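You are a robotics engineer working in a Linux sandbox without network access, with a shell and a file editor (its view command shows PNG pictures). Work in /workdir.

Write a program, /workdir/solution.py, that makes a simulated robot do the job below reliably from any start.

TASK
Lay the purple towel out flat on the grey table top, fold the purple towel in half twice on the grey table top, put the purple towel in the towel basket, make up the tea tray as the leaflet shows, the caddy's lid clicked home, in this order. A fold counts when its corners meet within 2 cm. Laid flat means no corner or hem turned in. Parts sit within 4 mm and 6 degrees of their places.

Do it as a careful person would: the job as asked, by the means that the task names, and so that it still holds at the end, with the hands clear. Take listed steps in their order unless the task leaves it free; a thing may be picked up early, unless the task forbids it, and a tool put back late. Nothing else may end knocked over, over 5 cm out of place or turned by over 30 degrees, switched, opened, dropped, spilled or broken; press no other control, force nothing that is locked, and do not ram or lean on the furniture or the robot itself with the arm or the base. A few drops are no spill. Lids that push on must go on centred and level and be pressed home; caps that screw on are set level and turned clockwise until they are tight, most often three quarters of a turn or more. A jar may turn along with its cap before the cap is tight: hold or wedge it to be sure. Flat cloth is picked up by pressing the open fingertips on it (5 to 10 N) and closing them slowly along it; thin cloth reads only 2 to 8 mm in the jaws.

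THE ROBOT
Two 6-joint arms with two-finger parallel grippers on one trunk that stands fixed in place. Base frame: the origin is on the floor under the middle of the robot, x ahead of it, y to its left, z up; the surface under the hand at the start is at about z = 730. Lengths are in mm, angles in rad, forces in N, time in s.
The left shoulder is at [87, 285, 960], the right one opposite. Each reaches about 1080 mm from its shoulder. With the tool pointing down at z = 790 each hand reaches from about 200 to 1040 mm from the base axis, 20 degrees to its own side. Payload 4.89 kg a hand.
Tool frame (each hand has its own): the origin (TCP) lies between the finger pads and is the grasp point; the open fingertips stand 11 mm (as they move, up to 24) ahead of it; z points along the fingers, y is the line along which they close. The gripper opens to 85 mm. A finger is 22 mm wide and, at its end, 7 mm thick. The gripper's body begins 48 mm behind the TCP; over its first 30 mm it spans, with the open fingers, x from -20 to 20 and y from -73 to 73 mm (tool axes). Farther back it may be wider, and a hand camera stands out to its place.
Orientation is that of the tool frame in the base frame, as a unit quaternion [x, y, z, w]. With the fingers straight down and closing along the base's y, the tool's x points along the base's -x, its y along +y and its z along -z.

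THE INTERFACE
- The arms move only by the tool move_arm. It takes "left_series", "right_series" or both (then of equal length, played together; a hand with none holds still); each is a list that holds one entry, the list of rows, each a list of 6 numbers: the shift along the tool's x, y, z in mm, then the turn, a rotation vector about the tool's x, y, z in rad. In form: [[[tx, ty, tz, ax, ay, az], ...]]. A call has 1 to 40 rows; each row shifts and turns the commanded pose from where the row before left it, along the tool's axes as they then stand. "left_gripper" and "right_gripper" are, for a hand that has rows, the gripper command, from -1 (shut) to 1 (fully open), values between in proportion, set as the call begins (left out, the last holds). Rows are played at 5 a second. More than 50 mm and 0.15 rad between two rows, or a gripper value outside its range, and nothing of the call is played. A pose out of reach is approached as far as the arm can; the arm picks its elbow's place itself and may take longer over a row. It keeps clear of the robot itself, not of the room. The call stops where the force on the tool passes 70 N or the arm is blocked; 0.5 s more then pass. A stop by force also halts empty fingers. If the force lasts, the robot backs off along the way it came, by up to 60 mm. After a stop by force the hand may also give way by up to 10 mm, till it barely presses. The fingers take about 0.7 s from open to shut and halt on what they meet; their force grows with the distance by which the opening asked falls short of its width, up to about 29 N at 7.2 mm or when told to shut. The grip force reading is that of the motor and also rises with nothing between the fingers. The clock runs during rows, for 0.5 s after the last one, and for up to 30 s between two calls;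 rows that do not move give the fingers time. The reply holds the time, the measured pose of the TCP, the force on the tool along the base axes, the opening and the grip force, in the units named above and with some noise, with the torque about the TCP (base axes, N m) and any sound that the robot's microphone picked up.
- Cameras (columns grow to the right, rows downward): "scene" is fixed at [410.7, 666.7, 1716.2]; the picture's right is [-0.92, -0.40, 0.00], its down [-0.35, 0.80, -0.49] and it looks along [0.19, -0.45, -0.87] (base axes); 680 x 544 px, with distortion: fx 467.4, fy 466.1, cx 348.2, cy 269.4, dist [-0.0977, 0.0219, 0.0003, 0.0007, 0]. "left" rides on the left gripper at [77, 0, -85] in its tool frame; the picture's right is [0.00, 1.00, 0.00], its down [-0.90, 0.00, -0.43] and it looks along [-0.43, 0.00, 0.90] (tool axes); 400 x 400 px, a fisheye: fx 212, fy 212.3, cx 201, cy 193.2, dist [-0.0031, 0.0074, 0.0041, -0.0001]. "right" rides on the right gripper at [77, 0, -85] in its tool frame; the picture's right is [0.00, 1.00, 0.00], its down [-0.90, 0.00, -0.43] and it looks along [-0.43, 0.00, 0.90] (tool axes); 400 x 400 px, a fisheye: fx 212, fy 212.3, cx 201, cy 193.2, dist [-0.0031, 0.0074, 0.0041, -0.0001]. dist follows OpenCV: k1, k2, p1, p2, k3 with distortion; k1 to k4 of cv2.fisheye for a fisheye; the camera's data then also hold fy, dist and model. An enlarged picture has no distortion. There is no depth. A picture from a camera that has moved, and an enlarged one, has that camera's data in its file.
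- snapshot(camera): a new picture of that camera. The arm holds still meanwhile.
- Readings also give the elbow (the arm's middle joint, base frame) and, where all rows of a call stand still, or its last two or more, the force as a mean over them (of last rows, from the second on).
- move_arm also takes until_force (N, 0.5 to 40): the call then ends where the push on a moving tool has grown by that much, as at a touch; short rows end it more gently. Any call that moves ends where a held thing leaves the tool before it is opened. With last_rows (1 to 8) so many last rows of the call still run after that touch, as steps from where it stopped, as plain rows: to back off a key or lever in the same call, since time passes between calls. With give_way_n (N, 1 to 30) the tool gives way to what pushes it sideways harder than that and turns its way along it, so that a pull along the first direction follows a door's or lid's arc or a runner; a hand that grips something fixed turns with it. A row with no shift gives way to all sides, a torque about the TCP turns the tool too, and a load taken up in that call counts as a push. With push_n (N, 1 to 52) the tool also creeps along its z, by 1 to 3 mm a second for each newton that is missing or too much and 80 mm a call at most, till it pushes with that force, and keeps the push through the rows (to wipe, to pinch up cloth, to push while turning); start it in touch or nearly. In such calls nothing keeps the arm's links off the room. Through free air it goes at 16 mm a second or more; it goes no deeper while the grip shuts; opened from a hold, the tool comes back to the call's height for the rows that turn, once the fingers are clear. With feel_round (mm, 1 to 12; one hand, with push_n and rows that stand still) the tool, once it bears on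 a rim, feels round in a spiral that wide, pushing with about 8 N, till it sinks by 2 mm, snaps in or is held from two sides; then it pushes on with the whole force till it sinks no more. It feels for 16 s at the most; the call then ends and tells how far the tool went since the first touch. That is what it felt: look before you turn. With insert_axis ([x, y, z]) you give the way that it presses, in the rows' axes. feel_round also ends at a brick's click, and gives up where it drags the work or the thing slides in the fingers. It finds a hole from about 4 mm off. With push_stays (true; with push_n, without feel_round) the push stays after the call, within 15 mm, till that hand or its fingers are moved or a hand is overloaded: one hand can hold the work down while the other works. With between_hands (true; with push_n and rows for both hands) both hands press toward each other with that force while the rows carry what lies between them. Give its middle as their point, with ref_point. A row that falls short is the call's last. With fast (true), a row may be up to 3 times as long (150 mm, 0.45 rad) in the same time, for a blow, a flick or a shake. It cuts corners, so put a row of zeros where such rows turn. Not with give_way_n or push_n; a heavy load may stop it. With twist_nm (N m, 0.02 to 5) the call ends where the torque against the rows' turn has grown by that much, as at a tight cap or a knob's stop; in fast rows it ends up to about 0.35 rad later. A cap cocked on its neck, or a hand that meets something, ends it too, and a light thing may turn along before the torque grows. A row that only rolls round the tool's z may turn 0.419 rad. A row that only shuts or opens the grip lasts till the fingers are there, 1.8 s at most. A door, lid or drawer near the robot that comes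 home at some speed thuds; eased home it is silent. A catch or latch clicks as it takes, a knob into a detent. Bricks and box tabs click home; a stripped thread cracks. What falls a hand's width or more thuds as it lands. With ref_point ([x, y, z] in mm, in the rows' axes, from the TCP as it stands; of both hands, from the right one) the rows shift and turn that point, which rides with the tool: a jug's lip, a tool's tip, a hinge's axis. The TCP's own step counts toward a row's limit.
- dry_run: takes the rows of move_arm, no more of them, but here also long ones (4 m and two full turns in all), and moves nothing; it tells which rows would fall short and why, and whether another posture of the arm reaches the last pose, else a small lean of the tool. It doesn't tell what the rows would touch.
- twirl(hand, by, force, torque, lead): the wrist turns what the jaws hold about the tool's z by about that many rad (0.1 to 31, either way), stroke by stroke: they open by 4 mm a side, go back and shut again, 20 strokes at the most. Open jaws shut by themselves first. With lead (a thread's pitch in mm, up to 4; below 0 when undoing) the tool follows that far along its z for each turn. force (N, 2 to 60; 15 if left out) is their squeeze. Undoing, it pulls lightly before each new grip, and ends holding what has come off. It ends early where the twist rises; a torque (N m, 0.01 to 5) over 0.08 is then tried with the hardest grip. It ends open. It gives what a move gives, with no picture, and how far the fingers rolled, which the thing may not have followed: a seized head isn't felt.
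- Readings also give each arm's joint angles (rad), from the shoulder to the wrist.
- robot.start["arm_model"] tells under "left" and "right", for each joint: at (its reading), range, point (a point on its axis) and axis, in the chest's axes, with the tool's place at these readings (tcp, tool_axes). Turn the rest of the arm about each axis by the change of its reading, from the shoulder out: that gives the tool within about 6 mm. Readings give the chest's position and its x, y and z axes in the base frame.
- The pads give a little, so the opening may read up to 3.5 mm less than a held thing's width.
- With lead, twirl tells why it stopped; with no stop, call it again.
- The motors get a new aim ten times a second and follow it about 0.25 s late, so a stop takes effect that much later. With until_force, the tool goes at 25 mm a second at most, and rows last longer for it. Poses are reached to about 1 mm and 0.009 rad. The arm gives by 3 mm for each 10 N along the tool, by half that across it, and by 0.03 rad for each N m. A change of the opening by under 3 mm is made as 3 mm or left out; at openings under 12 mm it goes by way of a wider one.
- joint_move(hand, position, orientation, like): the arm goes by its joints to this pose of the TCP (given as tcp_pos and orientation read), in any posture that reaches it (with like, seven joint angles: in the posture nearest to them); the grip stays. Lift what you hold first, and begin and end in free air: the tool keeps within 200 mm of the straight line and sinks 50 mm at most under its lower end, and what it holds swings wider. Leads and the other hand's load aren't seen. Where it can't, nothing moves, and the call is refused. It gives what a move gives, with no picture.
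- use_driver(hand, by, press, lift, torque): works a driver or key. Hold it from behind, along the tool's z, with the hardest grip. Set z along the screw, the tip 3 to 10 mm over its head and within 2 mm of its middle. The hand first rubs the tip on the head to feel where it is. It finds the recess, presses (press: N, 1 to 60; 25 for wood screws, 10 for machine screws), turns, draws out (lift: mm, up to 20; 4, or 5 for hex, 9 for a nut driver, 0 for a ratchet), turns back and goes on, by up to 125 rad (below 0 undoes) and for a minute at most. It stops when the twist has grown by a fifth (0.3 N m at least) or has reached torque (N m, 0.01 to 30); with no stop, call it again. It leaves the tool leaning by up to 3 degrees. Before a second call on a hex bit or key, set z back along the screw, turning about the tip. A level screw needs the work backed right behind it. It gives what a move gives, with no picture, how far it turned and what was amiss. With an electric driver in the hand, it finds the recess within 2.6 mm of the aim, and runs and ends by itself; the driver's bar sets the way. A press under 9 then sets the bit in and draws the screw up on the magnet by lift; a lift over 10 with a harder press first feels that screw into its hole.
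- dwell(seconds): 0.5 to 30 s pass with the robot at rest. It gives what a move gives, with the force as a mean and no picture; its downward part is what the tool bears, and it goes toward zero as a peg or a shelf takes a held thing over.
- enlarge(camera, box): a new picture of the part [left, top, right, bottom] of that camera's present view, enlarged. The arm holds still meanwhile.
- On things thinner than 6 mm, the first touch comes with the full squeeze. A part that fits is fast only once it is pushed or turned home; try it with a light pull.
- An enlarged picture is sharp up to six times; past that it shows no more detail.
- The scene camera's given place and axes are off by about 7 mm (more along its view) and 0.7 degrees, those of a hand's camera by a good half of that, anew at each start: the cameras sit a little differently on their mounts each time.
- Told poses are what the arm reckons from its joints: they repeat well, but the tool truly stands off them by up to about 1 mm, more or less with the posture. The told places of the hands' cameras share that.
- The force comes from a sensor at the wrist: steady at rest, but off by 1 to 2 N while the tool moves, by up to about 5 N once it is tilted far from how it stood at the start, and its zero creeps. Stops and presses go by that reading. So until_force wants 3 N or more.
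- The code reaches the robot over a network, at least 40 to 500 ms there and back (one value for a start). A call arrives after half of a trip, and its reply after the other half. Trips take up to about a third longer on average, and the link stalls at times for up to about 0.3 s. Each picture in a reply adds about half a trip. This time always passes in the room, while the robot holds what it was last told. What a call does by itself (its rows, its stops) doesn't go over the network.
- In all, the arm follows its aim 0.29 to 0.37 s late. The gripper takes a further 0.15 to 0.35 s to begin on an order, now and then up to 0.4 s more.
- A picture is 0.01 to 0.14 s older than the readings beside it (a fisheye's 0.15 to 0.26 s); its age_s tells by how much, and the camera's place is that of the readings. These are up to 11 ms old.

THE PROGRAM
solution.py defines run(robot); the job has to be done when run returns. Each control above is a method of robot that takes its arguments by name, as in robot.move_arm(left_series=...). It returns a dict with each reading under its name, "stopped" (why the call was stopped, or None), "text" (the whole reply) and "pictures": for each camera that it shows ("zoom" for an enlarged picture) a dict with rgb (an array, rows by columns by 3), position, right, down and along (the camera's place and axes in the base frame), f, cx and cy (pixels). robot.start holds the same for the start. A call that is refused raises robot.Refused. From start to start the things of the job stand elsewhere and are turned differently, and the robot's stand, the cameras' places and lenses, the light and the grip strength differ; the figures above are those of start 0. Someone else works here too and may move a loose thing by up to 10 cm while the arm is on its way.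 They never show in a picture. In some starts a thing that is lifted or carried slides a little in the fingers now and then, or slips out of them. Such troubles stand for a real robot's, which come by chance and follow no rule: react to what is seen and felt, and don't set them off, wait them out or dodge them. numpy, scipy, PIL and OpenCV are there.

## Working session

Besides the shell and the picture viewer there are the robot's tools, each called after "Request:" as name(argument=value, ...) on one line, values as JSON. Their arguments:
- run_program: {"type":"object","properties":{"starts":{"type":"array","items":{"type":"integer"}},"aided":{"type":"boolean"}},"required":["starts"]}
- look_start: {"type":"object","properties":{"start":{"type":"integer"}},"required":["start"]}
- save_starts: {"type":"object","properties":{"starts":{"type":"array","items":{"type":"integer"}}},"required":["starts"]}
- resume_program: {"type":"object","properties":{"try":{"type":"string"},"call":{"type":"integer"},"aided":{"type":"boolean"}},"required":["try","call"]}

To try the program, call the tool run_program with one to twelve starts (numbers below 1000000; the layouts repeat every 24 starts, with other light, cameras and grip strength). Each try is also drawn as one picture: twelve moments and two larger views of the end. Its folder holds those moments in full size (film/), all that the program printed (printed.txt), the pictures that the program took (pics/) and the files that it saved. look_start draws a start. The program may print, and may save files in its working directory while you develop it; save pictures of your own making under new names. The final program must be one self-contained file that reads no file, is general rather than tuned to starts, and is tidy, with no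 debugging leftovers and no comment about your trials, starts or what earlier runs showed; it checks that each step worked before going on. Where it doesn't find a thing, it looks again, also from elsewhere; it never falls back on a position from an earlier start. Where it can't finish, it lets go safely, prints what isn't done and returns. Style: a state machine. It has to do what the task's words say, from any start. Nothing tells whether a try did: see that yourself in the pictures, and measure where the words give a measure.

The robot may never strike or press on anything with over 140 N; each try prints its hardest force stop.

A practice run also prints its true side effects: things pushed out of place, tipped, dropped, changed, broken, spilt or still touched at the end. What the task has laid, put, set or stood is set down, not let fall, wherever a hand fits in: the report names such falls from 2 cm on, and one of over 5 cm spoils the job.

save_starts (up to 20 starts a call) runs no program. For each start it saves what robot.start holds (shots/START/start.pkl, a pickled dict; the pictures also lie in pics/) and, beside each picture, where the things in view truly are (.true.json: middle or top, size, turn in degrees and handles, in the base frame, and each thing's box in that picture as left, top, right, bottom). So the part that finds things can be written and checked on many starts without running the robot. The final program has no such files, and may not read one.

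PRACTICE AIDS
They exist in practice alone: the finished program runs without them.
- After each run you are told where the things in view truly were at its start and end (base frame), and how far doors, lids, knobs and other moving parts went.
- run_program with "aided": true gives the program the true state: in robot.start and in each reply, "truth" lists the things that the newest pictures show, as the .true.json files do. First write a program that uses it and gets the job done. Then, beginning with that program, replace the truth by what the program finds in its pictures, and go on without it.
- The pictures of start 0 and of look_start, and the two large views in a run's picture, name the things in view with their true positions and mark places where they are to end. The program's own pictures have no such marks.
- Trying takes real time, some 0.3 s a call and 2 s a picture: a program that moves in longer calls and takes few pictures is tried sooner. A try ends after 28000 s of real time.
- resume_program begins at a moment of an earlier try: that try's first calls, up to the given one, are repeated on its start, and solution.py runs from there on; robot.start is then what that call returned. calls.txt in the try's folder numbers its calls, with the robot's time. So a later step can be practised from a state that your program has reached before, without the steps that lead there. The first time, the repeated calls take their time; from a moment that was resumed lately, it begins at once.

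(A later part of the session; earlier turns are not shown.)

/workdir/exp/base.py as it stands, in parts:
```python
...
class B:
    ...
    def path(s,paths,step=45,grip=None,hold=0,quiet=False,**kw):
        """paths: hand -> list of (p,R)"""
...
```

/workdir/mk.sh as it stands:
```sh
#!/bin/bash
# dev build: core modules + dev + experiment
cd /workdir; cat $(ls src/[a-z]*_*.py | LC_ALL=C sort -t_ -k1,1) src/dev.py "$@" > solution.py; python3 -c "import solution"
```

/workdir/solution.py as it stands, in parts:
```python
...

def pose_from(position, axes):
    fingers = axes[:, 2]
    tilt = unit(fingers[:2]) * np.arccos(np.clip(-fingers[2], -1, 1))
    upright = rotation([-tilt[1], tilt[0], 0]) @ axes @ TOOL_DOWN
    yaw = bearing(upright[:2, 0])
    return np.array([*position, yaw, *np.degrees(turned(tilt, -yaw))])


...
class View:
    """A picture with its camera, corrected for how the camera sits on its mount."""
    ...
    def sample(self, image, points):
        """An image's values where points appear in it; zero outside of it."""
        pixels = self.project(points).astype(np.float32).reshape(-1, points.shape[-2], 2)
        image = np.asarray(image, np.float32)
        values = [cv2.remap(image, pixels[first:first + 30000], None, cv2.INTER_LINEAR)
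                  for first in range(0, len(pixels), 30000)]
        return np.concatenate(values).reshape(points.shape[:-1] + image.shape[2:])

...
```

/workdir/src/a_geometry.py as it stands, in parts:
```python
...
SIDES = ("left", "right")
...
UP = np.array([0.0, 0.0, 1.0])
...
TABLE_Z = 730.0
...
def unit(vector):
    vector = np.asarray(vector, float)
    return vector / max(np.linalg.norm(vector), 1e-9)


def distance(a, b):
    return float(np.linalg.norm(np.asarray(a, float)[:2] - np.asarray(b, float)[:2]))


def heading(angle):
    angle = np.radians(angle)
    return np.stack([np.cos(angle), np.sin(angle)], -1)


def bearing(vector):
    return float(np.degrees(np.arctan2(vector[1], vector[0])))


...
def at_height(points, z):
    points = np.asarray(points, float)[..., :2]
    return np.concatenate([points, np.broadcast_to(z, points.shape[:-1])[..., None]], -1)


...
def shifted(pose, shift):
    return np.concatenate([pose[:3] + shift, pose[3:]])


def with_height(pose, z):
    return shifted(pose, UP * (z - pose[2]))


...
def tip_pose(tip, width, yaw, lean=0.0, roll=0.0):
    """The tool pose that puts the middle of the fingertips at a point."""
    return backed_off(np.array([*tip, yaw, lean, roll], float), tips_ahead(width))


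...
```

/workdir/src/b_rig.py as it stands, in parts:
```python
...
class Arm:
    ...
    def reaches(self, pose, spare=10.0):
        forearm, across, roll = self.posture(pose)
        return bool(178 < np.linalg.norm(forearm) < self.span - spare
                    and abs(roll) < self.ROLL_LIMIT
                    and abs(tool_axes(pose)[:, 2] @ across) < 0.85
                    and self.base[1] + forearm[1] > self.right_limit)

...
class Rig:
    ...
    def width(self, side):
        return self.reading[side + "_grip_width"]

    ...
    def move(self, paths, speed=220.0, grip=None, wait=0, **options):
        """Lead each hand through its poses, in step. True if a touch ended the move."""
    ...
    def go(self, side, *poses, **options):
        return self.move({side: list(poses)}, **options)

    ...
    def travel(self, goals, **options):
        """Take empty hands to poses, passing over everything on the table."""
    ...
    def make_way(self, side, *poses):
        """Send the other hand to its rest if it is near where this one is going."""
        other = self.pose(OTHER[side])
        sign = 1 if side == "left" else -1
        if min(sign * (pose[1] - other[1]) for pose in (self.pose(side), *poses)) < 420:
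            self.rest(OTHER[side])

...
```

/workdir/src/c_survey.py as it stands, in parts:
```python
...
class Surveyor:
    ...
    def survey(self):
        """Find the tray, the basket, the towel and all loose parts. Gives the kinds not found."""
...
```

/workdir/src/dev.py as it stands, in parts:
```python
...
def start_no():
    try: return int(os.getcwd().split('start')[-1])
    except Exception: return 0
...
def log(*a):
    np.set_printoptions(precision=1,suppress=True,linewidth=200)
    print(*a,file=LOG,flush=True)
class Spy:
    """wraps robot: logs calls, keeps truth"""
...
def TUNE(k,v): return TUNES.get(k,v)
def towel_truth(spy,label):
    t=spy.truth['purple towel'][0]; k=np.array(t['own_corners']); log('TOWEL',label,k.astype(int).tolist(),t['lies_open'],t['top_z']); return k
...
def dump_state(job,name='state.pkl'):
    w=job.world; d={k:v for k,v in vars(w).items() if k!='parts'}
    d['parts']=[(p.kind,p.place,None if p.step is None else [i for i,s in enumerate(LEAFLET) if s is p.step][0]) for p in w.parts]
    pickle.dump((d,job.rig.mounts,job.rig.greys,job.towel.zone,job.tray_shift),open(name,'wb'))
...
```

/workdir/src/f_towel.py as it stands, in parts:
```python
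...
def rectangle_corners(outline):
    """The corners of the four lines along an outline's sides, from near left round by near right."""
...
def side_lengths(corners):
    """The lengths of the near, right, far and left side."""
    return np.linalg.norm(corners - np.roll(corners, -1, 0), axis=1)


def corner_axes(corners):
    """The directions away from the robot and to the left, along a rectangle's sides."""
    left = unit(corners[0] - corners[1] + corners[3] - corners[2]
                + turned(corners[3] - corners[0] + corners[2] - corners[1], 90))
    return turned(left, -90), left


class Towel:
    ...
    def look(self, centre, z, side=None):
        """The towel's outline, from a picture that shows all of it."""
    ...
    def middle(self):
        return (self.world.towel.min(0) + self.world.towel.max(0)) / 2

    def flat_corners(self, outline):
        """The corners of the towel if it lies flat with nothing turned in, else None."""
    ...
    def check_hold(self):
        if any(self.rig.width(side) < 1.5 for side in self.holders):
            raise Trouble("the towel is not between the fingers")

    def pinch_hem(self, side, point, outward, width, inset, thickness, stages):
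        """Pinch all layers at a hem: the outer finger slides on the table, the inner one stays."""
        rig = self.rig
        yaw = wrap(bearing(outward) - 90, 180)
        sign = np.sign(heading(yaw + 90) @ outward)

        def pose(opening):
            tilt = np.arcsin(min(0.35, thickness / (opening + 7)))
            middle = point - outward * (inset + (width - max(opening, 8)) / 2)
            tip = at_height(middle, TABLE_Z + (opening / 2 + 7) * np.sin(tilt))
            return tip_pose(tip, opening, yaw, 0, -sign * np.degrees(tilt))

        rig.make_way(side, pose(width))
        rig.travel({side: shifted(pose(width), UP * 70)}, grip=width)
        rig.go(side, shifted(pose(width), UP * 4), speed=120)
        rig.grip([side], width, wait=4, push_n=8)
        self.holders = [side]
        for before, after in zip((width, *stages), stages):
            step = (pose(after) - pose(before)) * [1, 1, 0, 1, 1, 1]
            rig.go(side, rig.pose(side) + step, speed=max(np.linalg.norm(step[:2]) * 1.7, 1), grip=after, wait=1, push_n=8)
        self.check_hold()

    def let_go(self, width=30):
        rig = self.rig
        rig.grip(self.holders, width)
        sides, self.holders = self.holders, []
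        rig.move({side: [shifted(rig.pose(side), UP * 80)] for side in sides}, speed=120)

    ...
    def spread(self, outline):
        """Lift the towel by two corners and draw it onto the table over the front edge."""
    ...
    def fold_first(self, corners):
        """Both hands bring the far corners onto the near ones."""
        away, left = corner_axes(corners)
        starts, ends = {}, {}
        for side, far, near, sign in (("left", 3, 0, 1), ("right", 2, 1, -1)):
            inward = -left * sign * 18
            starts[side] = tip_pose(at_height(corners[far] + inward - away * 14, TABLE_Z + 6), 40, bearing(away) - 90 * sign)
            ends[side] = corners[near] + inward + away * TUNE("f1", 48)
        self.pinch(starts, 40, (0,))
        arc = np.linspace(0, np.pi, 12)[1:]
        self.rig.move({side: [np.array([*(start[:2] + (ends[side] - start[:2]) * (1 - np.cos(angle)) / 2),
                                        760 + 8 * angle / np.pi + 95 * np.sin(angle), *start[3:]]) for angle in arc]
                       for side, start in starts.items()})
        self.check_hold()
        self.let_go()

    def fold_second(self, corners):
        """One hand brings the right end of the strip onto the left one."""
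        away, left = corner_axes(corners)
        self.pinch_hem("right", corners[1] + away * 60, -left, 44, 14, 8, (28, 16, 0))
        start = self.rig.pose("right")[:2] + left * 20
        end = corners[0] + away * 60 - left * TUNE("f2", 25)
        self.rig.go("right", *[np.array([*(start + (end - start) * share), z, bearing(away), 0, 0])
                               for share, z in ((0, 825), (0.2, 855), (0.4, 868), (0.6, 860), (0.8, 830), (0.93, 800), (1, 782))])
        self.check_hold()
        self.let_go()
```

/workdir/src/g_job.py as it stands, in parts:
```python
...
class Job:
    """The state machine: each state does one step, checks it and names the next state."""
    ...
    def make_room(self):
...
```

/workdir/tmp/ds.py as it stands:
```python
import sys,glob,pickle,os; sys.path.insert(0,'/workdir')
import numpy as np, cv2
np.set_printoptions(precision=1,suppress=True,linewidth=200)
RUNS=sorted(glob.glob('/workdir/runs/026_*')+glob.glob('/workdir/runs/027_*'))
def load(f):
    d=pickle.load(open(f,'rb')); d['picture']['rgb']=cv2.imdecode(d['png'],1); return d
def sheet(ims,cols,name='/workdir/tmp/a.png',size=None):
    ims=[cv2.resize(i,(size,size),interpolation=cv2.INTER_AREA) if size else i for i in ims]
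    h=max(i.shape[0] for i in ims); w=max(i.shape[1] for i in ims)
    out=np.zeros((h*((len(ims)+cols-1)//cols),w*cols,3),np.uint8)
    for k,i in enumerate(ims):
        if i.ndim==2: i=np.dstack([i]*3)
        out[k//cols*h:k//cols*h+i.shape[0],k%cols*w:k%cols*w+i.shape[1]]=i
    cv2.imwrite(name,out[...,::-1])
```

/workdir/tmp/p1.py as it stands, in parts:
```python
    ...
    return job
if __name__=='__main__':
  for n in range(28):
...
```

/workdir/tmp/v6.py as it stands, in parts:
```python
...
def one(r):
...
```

```bash
cd /workdir; python3 - <<'EOF'
p='src/f_towel.py'; s=open(p).read()
s=s.replace('''        rig.make_way(side, pose(width))
        rig.travel({side: shifted(pose(width), UP * 70)}, grip=width)''','''        if not self.holders:
            rig.make_way(side, pose(width))
        rig.travel({side: shifted(pose(width), UP * 70)}, grip=width)''')
s=s.replace('''        self.holders = [side]
        for before''','''        self.holders = sorted({*self.holders, side})
        for before''')
s=s.replace('''away * TUNE("f1", 48)''','''away * TUNE("f1", 48) + left * TUNE("skew", 6)''')
i=s.index('    def fold_second')
s=s[:i]+'''    def fold_second(self, corners):
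        """Both hands, one behind the other, bring the right end of the strip onto the left one."""
        rig = self.rig
        away, left = corner_axes(corners)
        self.pinch_hem("right", corners[1] + away * 20, -left, 44, 14, 8, (28, 16, 0))
        rig.go("right", tip_pose(at_height(corners[1] + away * 20 + left * 18, TABLE_Z + 14), 0, bearing(away), 25))
        self.pinch_hem("left", corners[2] - away * 22, -left, 44, 14, 8, (28, 16, 0))
        paths = {}
        for side, start, end, inward, lean in (("right", 1, 0, 20, 25), ("left", 2, 3, -22, 0)):
            start, end = corners[start] + away * inward + left * 18, corners[end] + away * inward - left * TUNE("f2", 22)
            paths[side] = [tip_pose(at_height(start + (end - start) * (1 - np.cos(angle)) / 2,
                                              TABLE_Z + 12 + TUNE("z2", 14) * angle / np.pi + TUNE("h2", 100) * np.sin(angle)),
                                    0, bearing(away), lean) for angle in np.linspace(0, np.pi, 12)[1:]]
        rig.move(paths)
        self.check_hold()
        self.let_go()

'''
open(p,'w').write(s)
EOF
cat > exp/t2.py <<'EOF'
import traceback
def spread_of(k): return max(distance(a,b) for a in k for b in k)
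def rel(spy,label):
    t=spy.truth['purple towel'][0]; k=np.array(t['own_corners']); o=k[np.argmin(k[:,2])] if 0 else k[0]
    log('CORNERS',label,'spread %.0f'%spread_of(k),k[0].astype(int).tolist(),(k[1:]-k[0]).astype(int).tolist(),t['lies_open'],t['top_z']); return k
def peek(spy,label):
    spy.enlarge(camera='scene',box=[0,0,680,544]); return rel(spy,label)
def stow(job,spy,k,edge,along,lean):
    rig,T,w=job.rig,job.towel,job.world; a=rig.arms['right']
    away,left=corner_axes(k); L=140
    if edge=='near': point,out=k[0]-left*along,-away
    if edge=='left': point,out=k[0]+away*along,left
    if edge=='far': point,out=k[3]-left*along,away
    if edge=='right': point,out=k[1]+away*along,-left
    if edge=='corner': point,out,L=k[0]-unit(left-away)*8,unit(left-away),190
    T.pinch_hem('right',point,out,56,20,15,(38,22,0)); log('width',rig.width('right'))
    yaw=rig.pose('right')[3]; sign=np.sign(heading(yaw+90)@out); rel_yaw=yaw-bearing(out)
    def arc(hem,out,z,n=7):
        return [tip_pose(at_height(hem-out*L*(1-np.cos(t)),z+L*np.sin(t)),0,bearing(out)+rel_yaw,0,sign*(-20+(lean+20)*t/(np.pi/2))) for t in np.linspace(0,np.pi/2,n)]
    up=arc(point-out*24,out,738)[1:]; up.append(shifted(up[-1],UP*70))
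    log('reach',[a.reaches(p) for p in up])
    rig.go('right',*up,speed=100,wait=2); peek(spy,'hanging')
    outs=[heading(w.basket[3]+90*q+(45 if edge=='corner' else 0)) for q in range(4)]
    o=max(outs,key=lambda o:o@unit(w.basket[:2]-a.base[:2]))
    down=arc(w.basket[:2]+o*(L/2-12),o,748)[::-1]; down=[shifted(p,at_height(-o*10*(1-i/6),0.)) for i,p in enumerate(down)]; down.insert(0,with_height(down[0],up[-1][2]))
    log('reach',[a.reaches(p) for p in down])
    rig.go('right',down[0],speed=130,wait=4)
    rig.go('right',*down[1:],speed=80,wait=2); peek(spy,'landed')
    T.let_go(34); T.look(w.basket[:2],20); rel(spy,'FINAL')
V=[('near',75,55),('near',45,55),('near',60,0),('corner',0,55),('corner',0,0),('far',75,55),('right',75,55),('left',60,40),('near',75,35),('near',30,55),('left',35,0),('far',75,0)]
def run(robot):
    spy=Spy(robot); job=Job(spy); w=job.world; T=job.towel; v=V[start_no()//24%len(V)]; log('VARIANT',v)
    try:
        log('missing',job.surveyor.survey(),w.front,w.left)
        job.make_room()
        o=T.look(T.middle(),8); towel_truth(spy,'heap')
        T.spread(o); o=T.look(T.zone,5); towel_truth(spy,'flat'); k=T.flat_corners(o); log('corners',k.round().tolist())
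        T.fold_first(k); o=T.look(T.zone-[70,0],10); towel_truth(spy,'fold1'); k=rectangle_corners(o); log('corners',k.round().tolist(),side_lengths(k)); dump_state(job)
        T.fold_second(k); o=T.look(T.zone+[-70,70],14); rel(spy,'fold2'); k=rectangle_corners(o); log('corners',k.round().tolist(),side_lengths(k))
        stow(job,spy,k,*v)
    except Exception as e: log(traceback.format_exc())
    log('real',time.time()-spy.t0)
EOF
./mk.sh exp/t2.py
```

```text
(no output)
```

Request:
run_program(starts=[300], aided=true)

```text
start 300: the program ran to its end; ended at 166 s after 60 calls; force stops 0; side effects: none; picture: runs/031_start300/film.png
truly, at the start (base frame, mm): purple towel middle [625.0, 20.0, 750.0], its own corners [[524.0, 44.0, 734.0], [593.0, -53.0, 733.0], [632.0, -109.0, 737.0], [709.0, 156.0, 739.0]], 34% lying open; chaki basket top [779.0, -388.0, 734.0], turned -93.0 degrees; lacquer tea tray middle [600.0, 270.0, 740.0], turned -94.0 degrees; clay teapot middle [902.0, 382.0, 762.0], turned -170.0 degrees; tea strainer middle [782.0, 182.0, 749.0], turned 176.0 degrees; clay teapot lid middle [903.0, 159.0, 744.0], turned -88.0 degrees; copper caddy middle [553.0, -242.0, 762.0], turned -40.0 degrees; inner caddy lid middle [604.0, -373.0, 739.0], turned -38.0 degrees; celadon cup middle [856.0, 14.0, 758.0], turned 114.0 degrees; celadon cup middle [901.0, -127.0, 758.0], turned 179.0 degrees; wrapped sweet middle [758.0, -218.0, 738.0], turned -4.0 degrees; outer caddy lid middle [585.0, -529.0, 745.0], turned 78.0 degrees; towel basket middle [779.0, -388.0, 744.0], turned -93.0 degrees
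truly, at the end (base frame, mm): purple towel middle [625.0, 20.0, 750.0], its own corners [[524.0, 44.0, 734.0], [593.0, -53.0, 733.0], [632.0, -109.0, 737.0], [709.0, 156.0, 739.0]], 34% lying open; grey table top top [858.0, -30.0, 730.0], turned -90.0 degrees; chaki basket top [779.0, -388.0, 734.0], turned -93.0 degrees; lacquer tea tray middle [600.0, 270.0, 740.0], turned -94.0 degrees; clay teapot middle [902.0, 382.0, 762.0], turned -170.0 degrees; tea strainer middle [782.0, 182.0, 749.0], turned 176.0 degrees; clay teapot lid middle [903.0, 159.0, 744.0], turned -88.0 degrees; copper caddy middle [553.0, -242.0, 762.0], turned -40.0 degrees; inner caddy lid middle [604.0, -373.0, 739.0], turned -38.0 degrees; celadon cup middle [834.0, 87.0, 755.0], turned 21.0 degrees; celadon cup middle [901.0, -127.0, 758.0], turned 179.0 degrees; wrapped sweet middle [758.0, -218.0, 738.0], turned -4.0 degrees; outer caddy lid middle [585.0, -529.0, 745.0], turned 78.0 degrees; leaflet middle [1114.0, 34.0, 863.0], turned -93.0 degrees; towel basket middle [779.0, -388.0, 744.0], turned -93.0 degrees
```

```bash
cd /workdir; grep -v "^   #" runs/031_start300/log.txt | cut -c1-260 | grep -v "park\|set down"; cat > tmp/tw.py <<'EOF'
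from ds import *
from solution import *
def plan(f,size=300,half=200,z=740):
    d=load(f); v=View(d['picture']); v.position,v.axes=d['position'],d['axes']; o=d['outline']; c=(o.min(0)+o.max(0))/2
    a=np.linspace(half,-half,size); P=at_height(np.stack(np.meshgrid(a,a,indexing='ij'),-1)+c,float(z))
    return np.clip(v.sample(v.rgb,P)*150/np.exp(d['grey'][1]),0,255).astype(np.uint8)
if __name__=='__main__':
    first,size=int(sys.argv[1]),int(sys.argv[2]); rs=sys.argv[3:]; out=[]; n=max(len(glob.glob(r+'/towel*.pkl')) for r in rs); idx=range(first,n+1)
    for r in rs:
        for i in idx:
            f=f'{r}/towel{i}.pkl'; im=plan(f,size) if os.path.exists(f) else np.zeros((size,size,3),np.uint8)
            cv2.putText(im,r.split('start')[-1]+':'+str(i),(2,12),0,0.4,(0,0,0)); out.append(im)
    per=max(1,1500//(size*len(idx))); sheet(out,len(idx)*min(per,len(rs)))
EOF
python3 tmp/tw.py 2 280 runs/031_start300
```

```text
VARIANT ('near', 75, 55)
  * leaflet 0.63 [1022.1   44.   730.    -3. ]
missing [] 490.0 637.0
  * zone [682. -68.] 0.0
Traceback (most recent call last):
  File "solution.py", line 1661, in run
    job.make_room()
    ~~~~~~~~~~~~~^^
  File "solution.py", line 1557, in make_room
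    self.pick(move)
    ~~~~~~~~~^^^^^^
  File "solution.py", line 1146, in pick
    rig.go(side, with_height(pose, self.carry_height(move)))
    ~~~~~~^^^^^^^^^^^^^^^^^^^^^^^^^^^^^^^^^^^^^^^^^^^^^^^^^^
  File "solution.py", line 716, in go
    return self.move({side: list(poses)}, **options)
           ~~~~~~~~~^^^^^^^^^^^^^^^^^^^^^^^^^^^^^^^^
  File "solution.py", line 700, in move
    raise Trouble(stopped)
<run_path>.Trouble: stopped in row 2 (left hand): the held thing left the tool; the commanded pose is now the measured one

real 131.30307483673096Traceback (most recent call last):
  File "/workdir/tmp/tw.py", line 13, in <module>
    per=max(1,1500//(size*len(idx))); sheet(out,len(idx)*min(per,len(rs)))
              ~~~~^^~~~~~~~~~~~~~~~
ZeroDivisionError: integer division or modulo by zero
```

View /workdir/tmp/a.png

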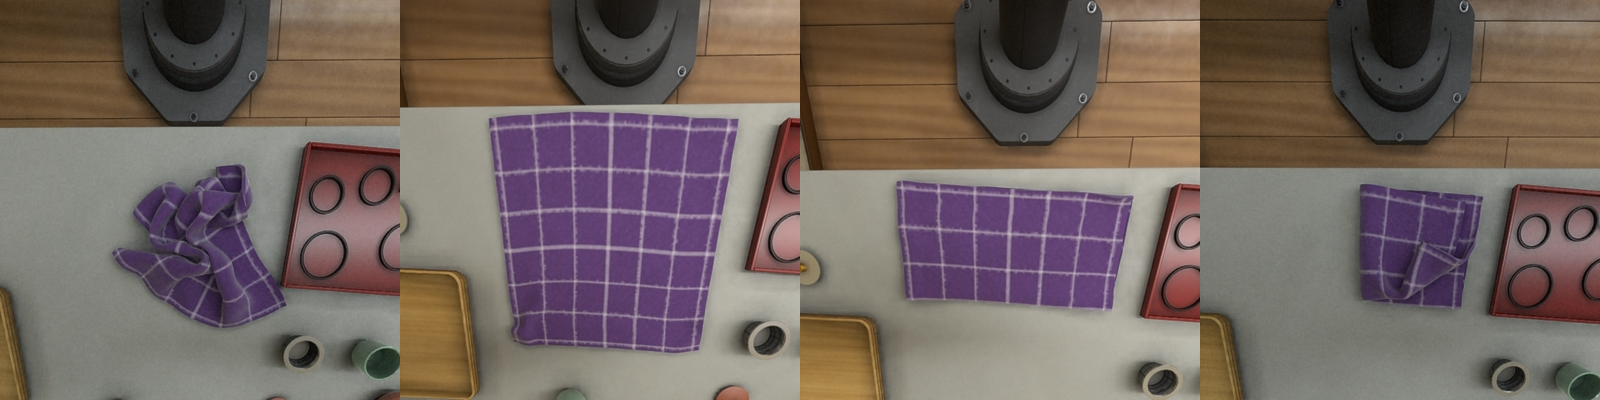

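```bash
cd /workdir; grep -A9 "park cup" runs/031_start300/log.txt | cut -c1-260; cat runs/031_start300/printed.txt | tail -5; ls runs/031_start300/film; python3 - <<'EOF'
import cv2,glob
f=sorted(glob.glob('runs/031_start300/film/*'))[-1]; im=cv2.imread('runs/031_start300/film.png'); cv2.imwrite('tmp/a.png',im[600:])
EOF
```

```text
  * park cup [856.4  13.3 730.    0. ] left [856.4  13.3 784.9 345.    0.    0. ] [790. 297. 730.  10.]
   #52 152.4 l [855.9, 13.2, 899.9, -14.9, -0.1, -0.0] F[-0.5, -0.3, 0.1] w77.2 g0.0 j4   
   #53 enlarge {'camera': 'left', 'box': [142, 108, 260, 226]}
   #54 154.3 l [856.6, 13.5, 840.2, -14.9, -0.1, -0.0] F[-0.7, -0.3, 0.1] w77.2 g0.1 j3   
   #55 157.4 l [856.4, 12.8, 783.8, -14.9, -0.2, -0.0] F[-0.4, -0.6, 0.1] w77.2 g0.1 j4 {'until_force': 6}  
   #56 158.8 l [857.2, 13.0, 785.0, -15.4, 0.3, 0.3] F[-0.2, -0.2, 0.4] w77.2 g0.2 j3   
   #57 160.1 l [856.5, 12.8, 785.1, -14.9, 0.2, -0.4] F[-0.4, -0.6, 0.0] w77.2 g0.2 j3   
   #58 162.6 l [856.4, 12.8, 785.2, -14.9, 0.2, -0.4] F[-0.4, -0.3, 0.1] w55.4 g37.0 j3   
   #59 164.1 l [857.1, 13.1, 809.8, -14.9, -0.1, -0.0] F[-0.6, -0.8, -1.3] w55.4 g36.0 j3   
   #60 166.1 l [855.9, 12.6, 866.3, -14.9, 0.2, 0.1] F[-0.5, -0.7, -0.2] w3.9 g2.2 j4  stopped in row 2 (left hand): the held thing left the tool; the commanded pose is now the  
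00_0s.png
01_13s.png
02_21s.png
03_35s.png
04_49s.png
05_62s.png
06_80s.png
07_93s.png
08_105s.png
09_147s.png
10_157s.png
11_166s.png
```

View /workdir/tmp/a.png

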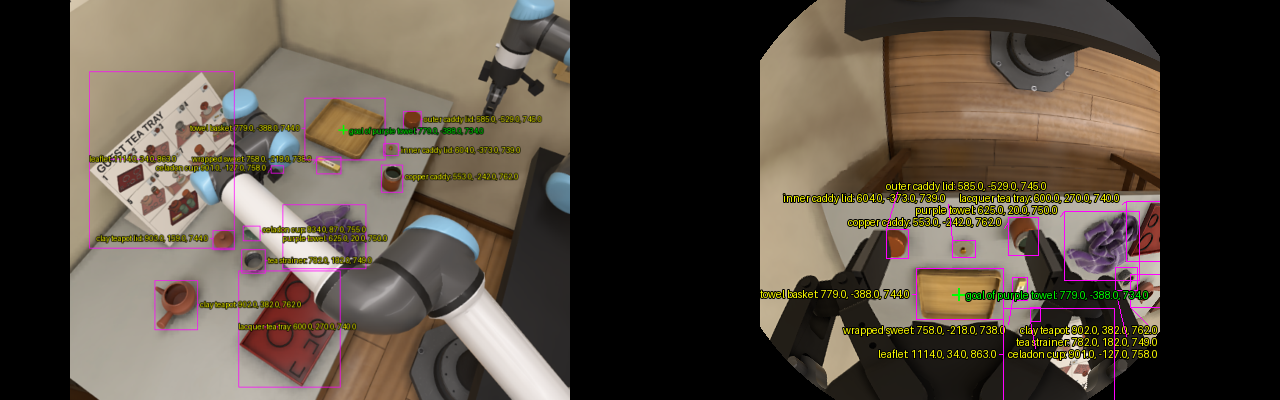

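Request:
run_program(starts=[588], aided=true)

```text
start 588: the program ran to its end; ended at 448 s after 183 calls; force stops 0; side effects: chaki cloth is still touched; picture: runs/032_start588/film.png
truly, at the start (base frame, mm): purple towel middle [625.0, 20.0, 750.0], its own corners [[524.0, 44.0, 734.0], [593.0, -53.0, 733.0], [632.0, -109.0, 737.0], [709.0, 156.0, 739.0]], 34% lying open; grey table top top [858.0, -30.0, 730.0], turned -90.0 degrees; chaki basket top [779.0, -388.0, 734.0], turned -93.0 degrees; lacquer tea tray middle [600.0, 270.0, 740.0], turned -94.0 degrees; clay teapot middle [902.0, 382.0, 762.0], turned -170.0 degrees; tea strainer middle [782.0, 182.0, 749.0], turned 176.0 degrees; clay teapot lid middle [903.0, 159.0, 744.0], turned -88.0 degrees; copper caddy middle [553.0, -242.0, 762.0], turned -40.0 degrees; inner caddy lid middle [604.0, -373.0, 739.0], turned -38.0 degrees; celadon cup middle [856.0, 14.0, 758.0], turned 114.0 degrees; celadon cup middle [901.0, -127.0, 758.0], turned 179.0 degrees; wrapped sweet middle [758.0, -218.0, 738.0], turned -4.0 degrees; outer caddy lid middle [585.0, -529.0, 745.0], turned 78.0 degrees; towel basket middle [779.0, -388.0, 744.0], turned -93.0 degrees
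truly, at the end (base frame, mm): purple towel middle [643.0, 37.0, 818.0], its own corners [[644.0, 68.0, 867.0], [705.0, 89.0, 874.0], [636.0, 122.0, 883.0], [650.0, 69.0, 874.0]], 12% lying open; grey table top top [858.0, -30.0, 730.0], turned -90.0 degrees; chaki basket top [779.0, -388.0, 734.0], turned -93.0 degrees; lacquer tea tray middle [600.0, 270.0, 740.0], turned -94.0 degrees; clay teapot middle [902.0, 382.0, 762.0], turned -170.0 degrees; tea strainer middle [782.0, 182.0, 749.0], turned 176.0 degrees; clay teapot lid middle [903.0, 159.0, 744.0], turned -88.0 degrees; copper caddy middle [549.0, 479.0, 762.0], turned 33.0 degrees; inner caddy lid middle [604.0, -373.0, 739.0], turned -38.0 degrees; celadon cup middle [789.0, 298.0, 758.0], turned 133.0 degrees; celadon cup middle [926.0, -42.0, 758.0], turned 179.0 degrees; wrapped sweet middle [767.0, 438.0, 738.0], turned -5.0 degrees; outer caddy lid middle [585.0, -529.0, 745.0], turned 78.0 degrees; leaflet middle [1114.0, 34.0, 863.0], turned -93.0 degrees
```

```bash
cd /workdir; grep -v "^   #" runs/032_start588/log.txt | cut -c1-260 | grep -v "park\|set down"; python3 tmp/tw.py 2 280 runs/032_start588
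```

```text
VARIANT ('near', 75, 55)
  * leaflet 0.63 [1020.1   44.8  730.    -3. ]
missing [] 486.0 638.0
  * zone [678. -67.] 0.0
TOWEL heap [[524, 44, 734], [593, -53, 733], [632, -109, 737], [709, 156, 739]] 0.34 791.0
TOWEL flat [[517, 101, 733], [511, -216, 733], [812, -223, 736], [827, 85, 736]] 0.98 744.0
  * flat? [320.  311.4 310.1 319.6] [-2.4 -8.2 -0.2 -6.6] 0.99
corners [[515.0, 103.0], [502.0, -216.0], [813.0, -222.0], [834.0, 87.0]]
TOWEL fold1 [[534, 100, 733], [523, -216, 733], [516, -213, 743], [539, 102, 747]] 0.51 749.0
corners [[533.0, 108.0], [512.0, -211.0], [669.0, -222.0], [687.0, 96.0]] [319.9 157.  319.  154. ]
CORNERS fold2 spread 59 [525, 75, 733] [[6, 42, 14], [3, 59, 2], [2, 1, 6]] 0.3 760.0
corners [[532.0, 138.0], [515.0, -52.0], [675.0, -55.0], [679.0, 126.0]] [190.1 160.2 180.8 147.6]
width 12.9
reach [True, True, True, True, False, False, False]
Traceback (most recent call last):
  File "solution.py", line 1666, in run
    stow(job,spy,k,*v)
    ~~~~^^^^^^^^^^^^^^
  File "solution.py", line 1648, in stow
    rig.go('right',*up,speed=100,wait=2); peek(spy,'hanging')
    ~~~~~~^^^^^^^^^^^^^^^^^^^^^^^^^^^^^^
  File "solution.py", line 716, in go
    return self.move({side: list(poses)}, **options)
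           ~~~~~~~~~^^^^^^^^^^^^^^^^^^^^^^^^^^^^^^^^
  File "solution.py", line 703, in move
    raise Trouble(f"the {side} hand fell short of its goal")
<run_path>.Trouble: the right hand fell short of its goal

real 568.0921766757965
```

View /workdir/tmp/a.png

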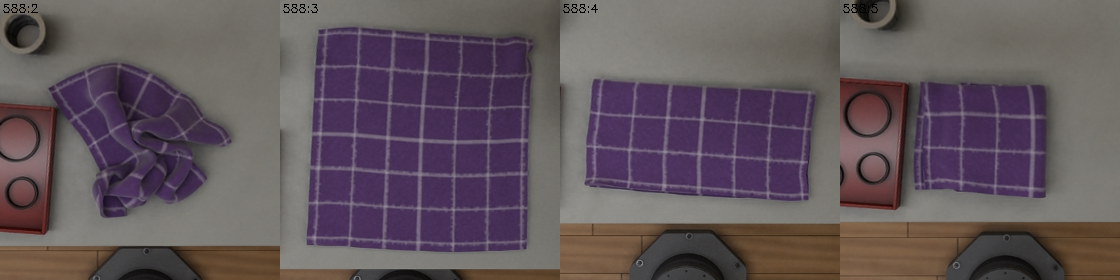

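```bash
cd /workdir; python3 - <<'EOF'
p='src/f_towel.py'; s=open(p).read()
s=s.replace("away * 20 + left * 18, TABLE_Z + 14)","away * 20 + left * 32, TABLE_Z + 12)").replace("away * inward + left * 18,","away * inward + left * 32,").replace('TUNE("f2", 22)','TUNE("f2", 48)')
open(p,'w').write(s)
p='exp/t2.py'; s=open(p).read()
s=s.replace("    up=arc(point-out*24,out,738)[1:]; up.append(shifted(up[-1],UP*70))","    up=[tip_pose(at_height(point-out*(40+0.1*h),738+h),0,yaw,0,sign*(-20+(lean+20)*min(h/90,1))) for h in (15,45,90,L+70)]")
s=s.replace("sign*(-20+(lean+20)*t/(np.pi/2))","sign*(-10+(lean+10)*min(t/1.0,1))")
s=s.replace("        job.make_room()\n","""        try: job.make_room()
        except Trouble as e:
            log('TROUBLE',e); job.rig.travel({s:with_height(job.rig.pose(s),950) for s in SIDES}); job.surveyor.survey(); job.make_room()
""")
s=s.replace("V=[('near',75,55),","V=[('near',75,50),").replace("('left',60,40)","('right',75,0)").replace("('left',35,0)","('near',28,0)").replace(",55)",",50)").replace("('near',75,35)","('near',75,25)")
open(p,'w').write(s)
EOF
grep -n "^V=" exp/t2.py; ./mk.sh exp/t2.py; python3 -c "print([12+24*(36+i) for i in range(12)])"
```

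```text
30:V=[('near',75,50),('near',45,50),('near',60,0),('corner',0,50),('corner',0,0),('far',75,50),('right',75,50),('right',75,0),('near',75,25),('near',30,50),('near',28,0),('far',75,0)]
[876, 900, 924, 948, 972, 996, 1020, 1044, 1068, 1092, 1116, 1140]
```

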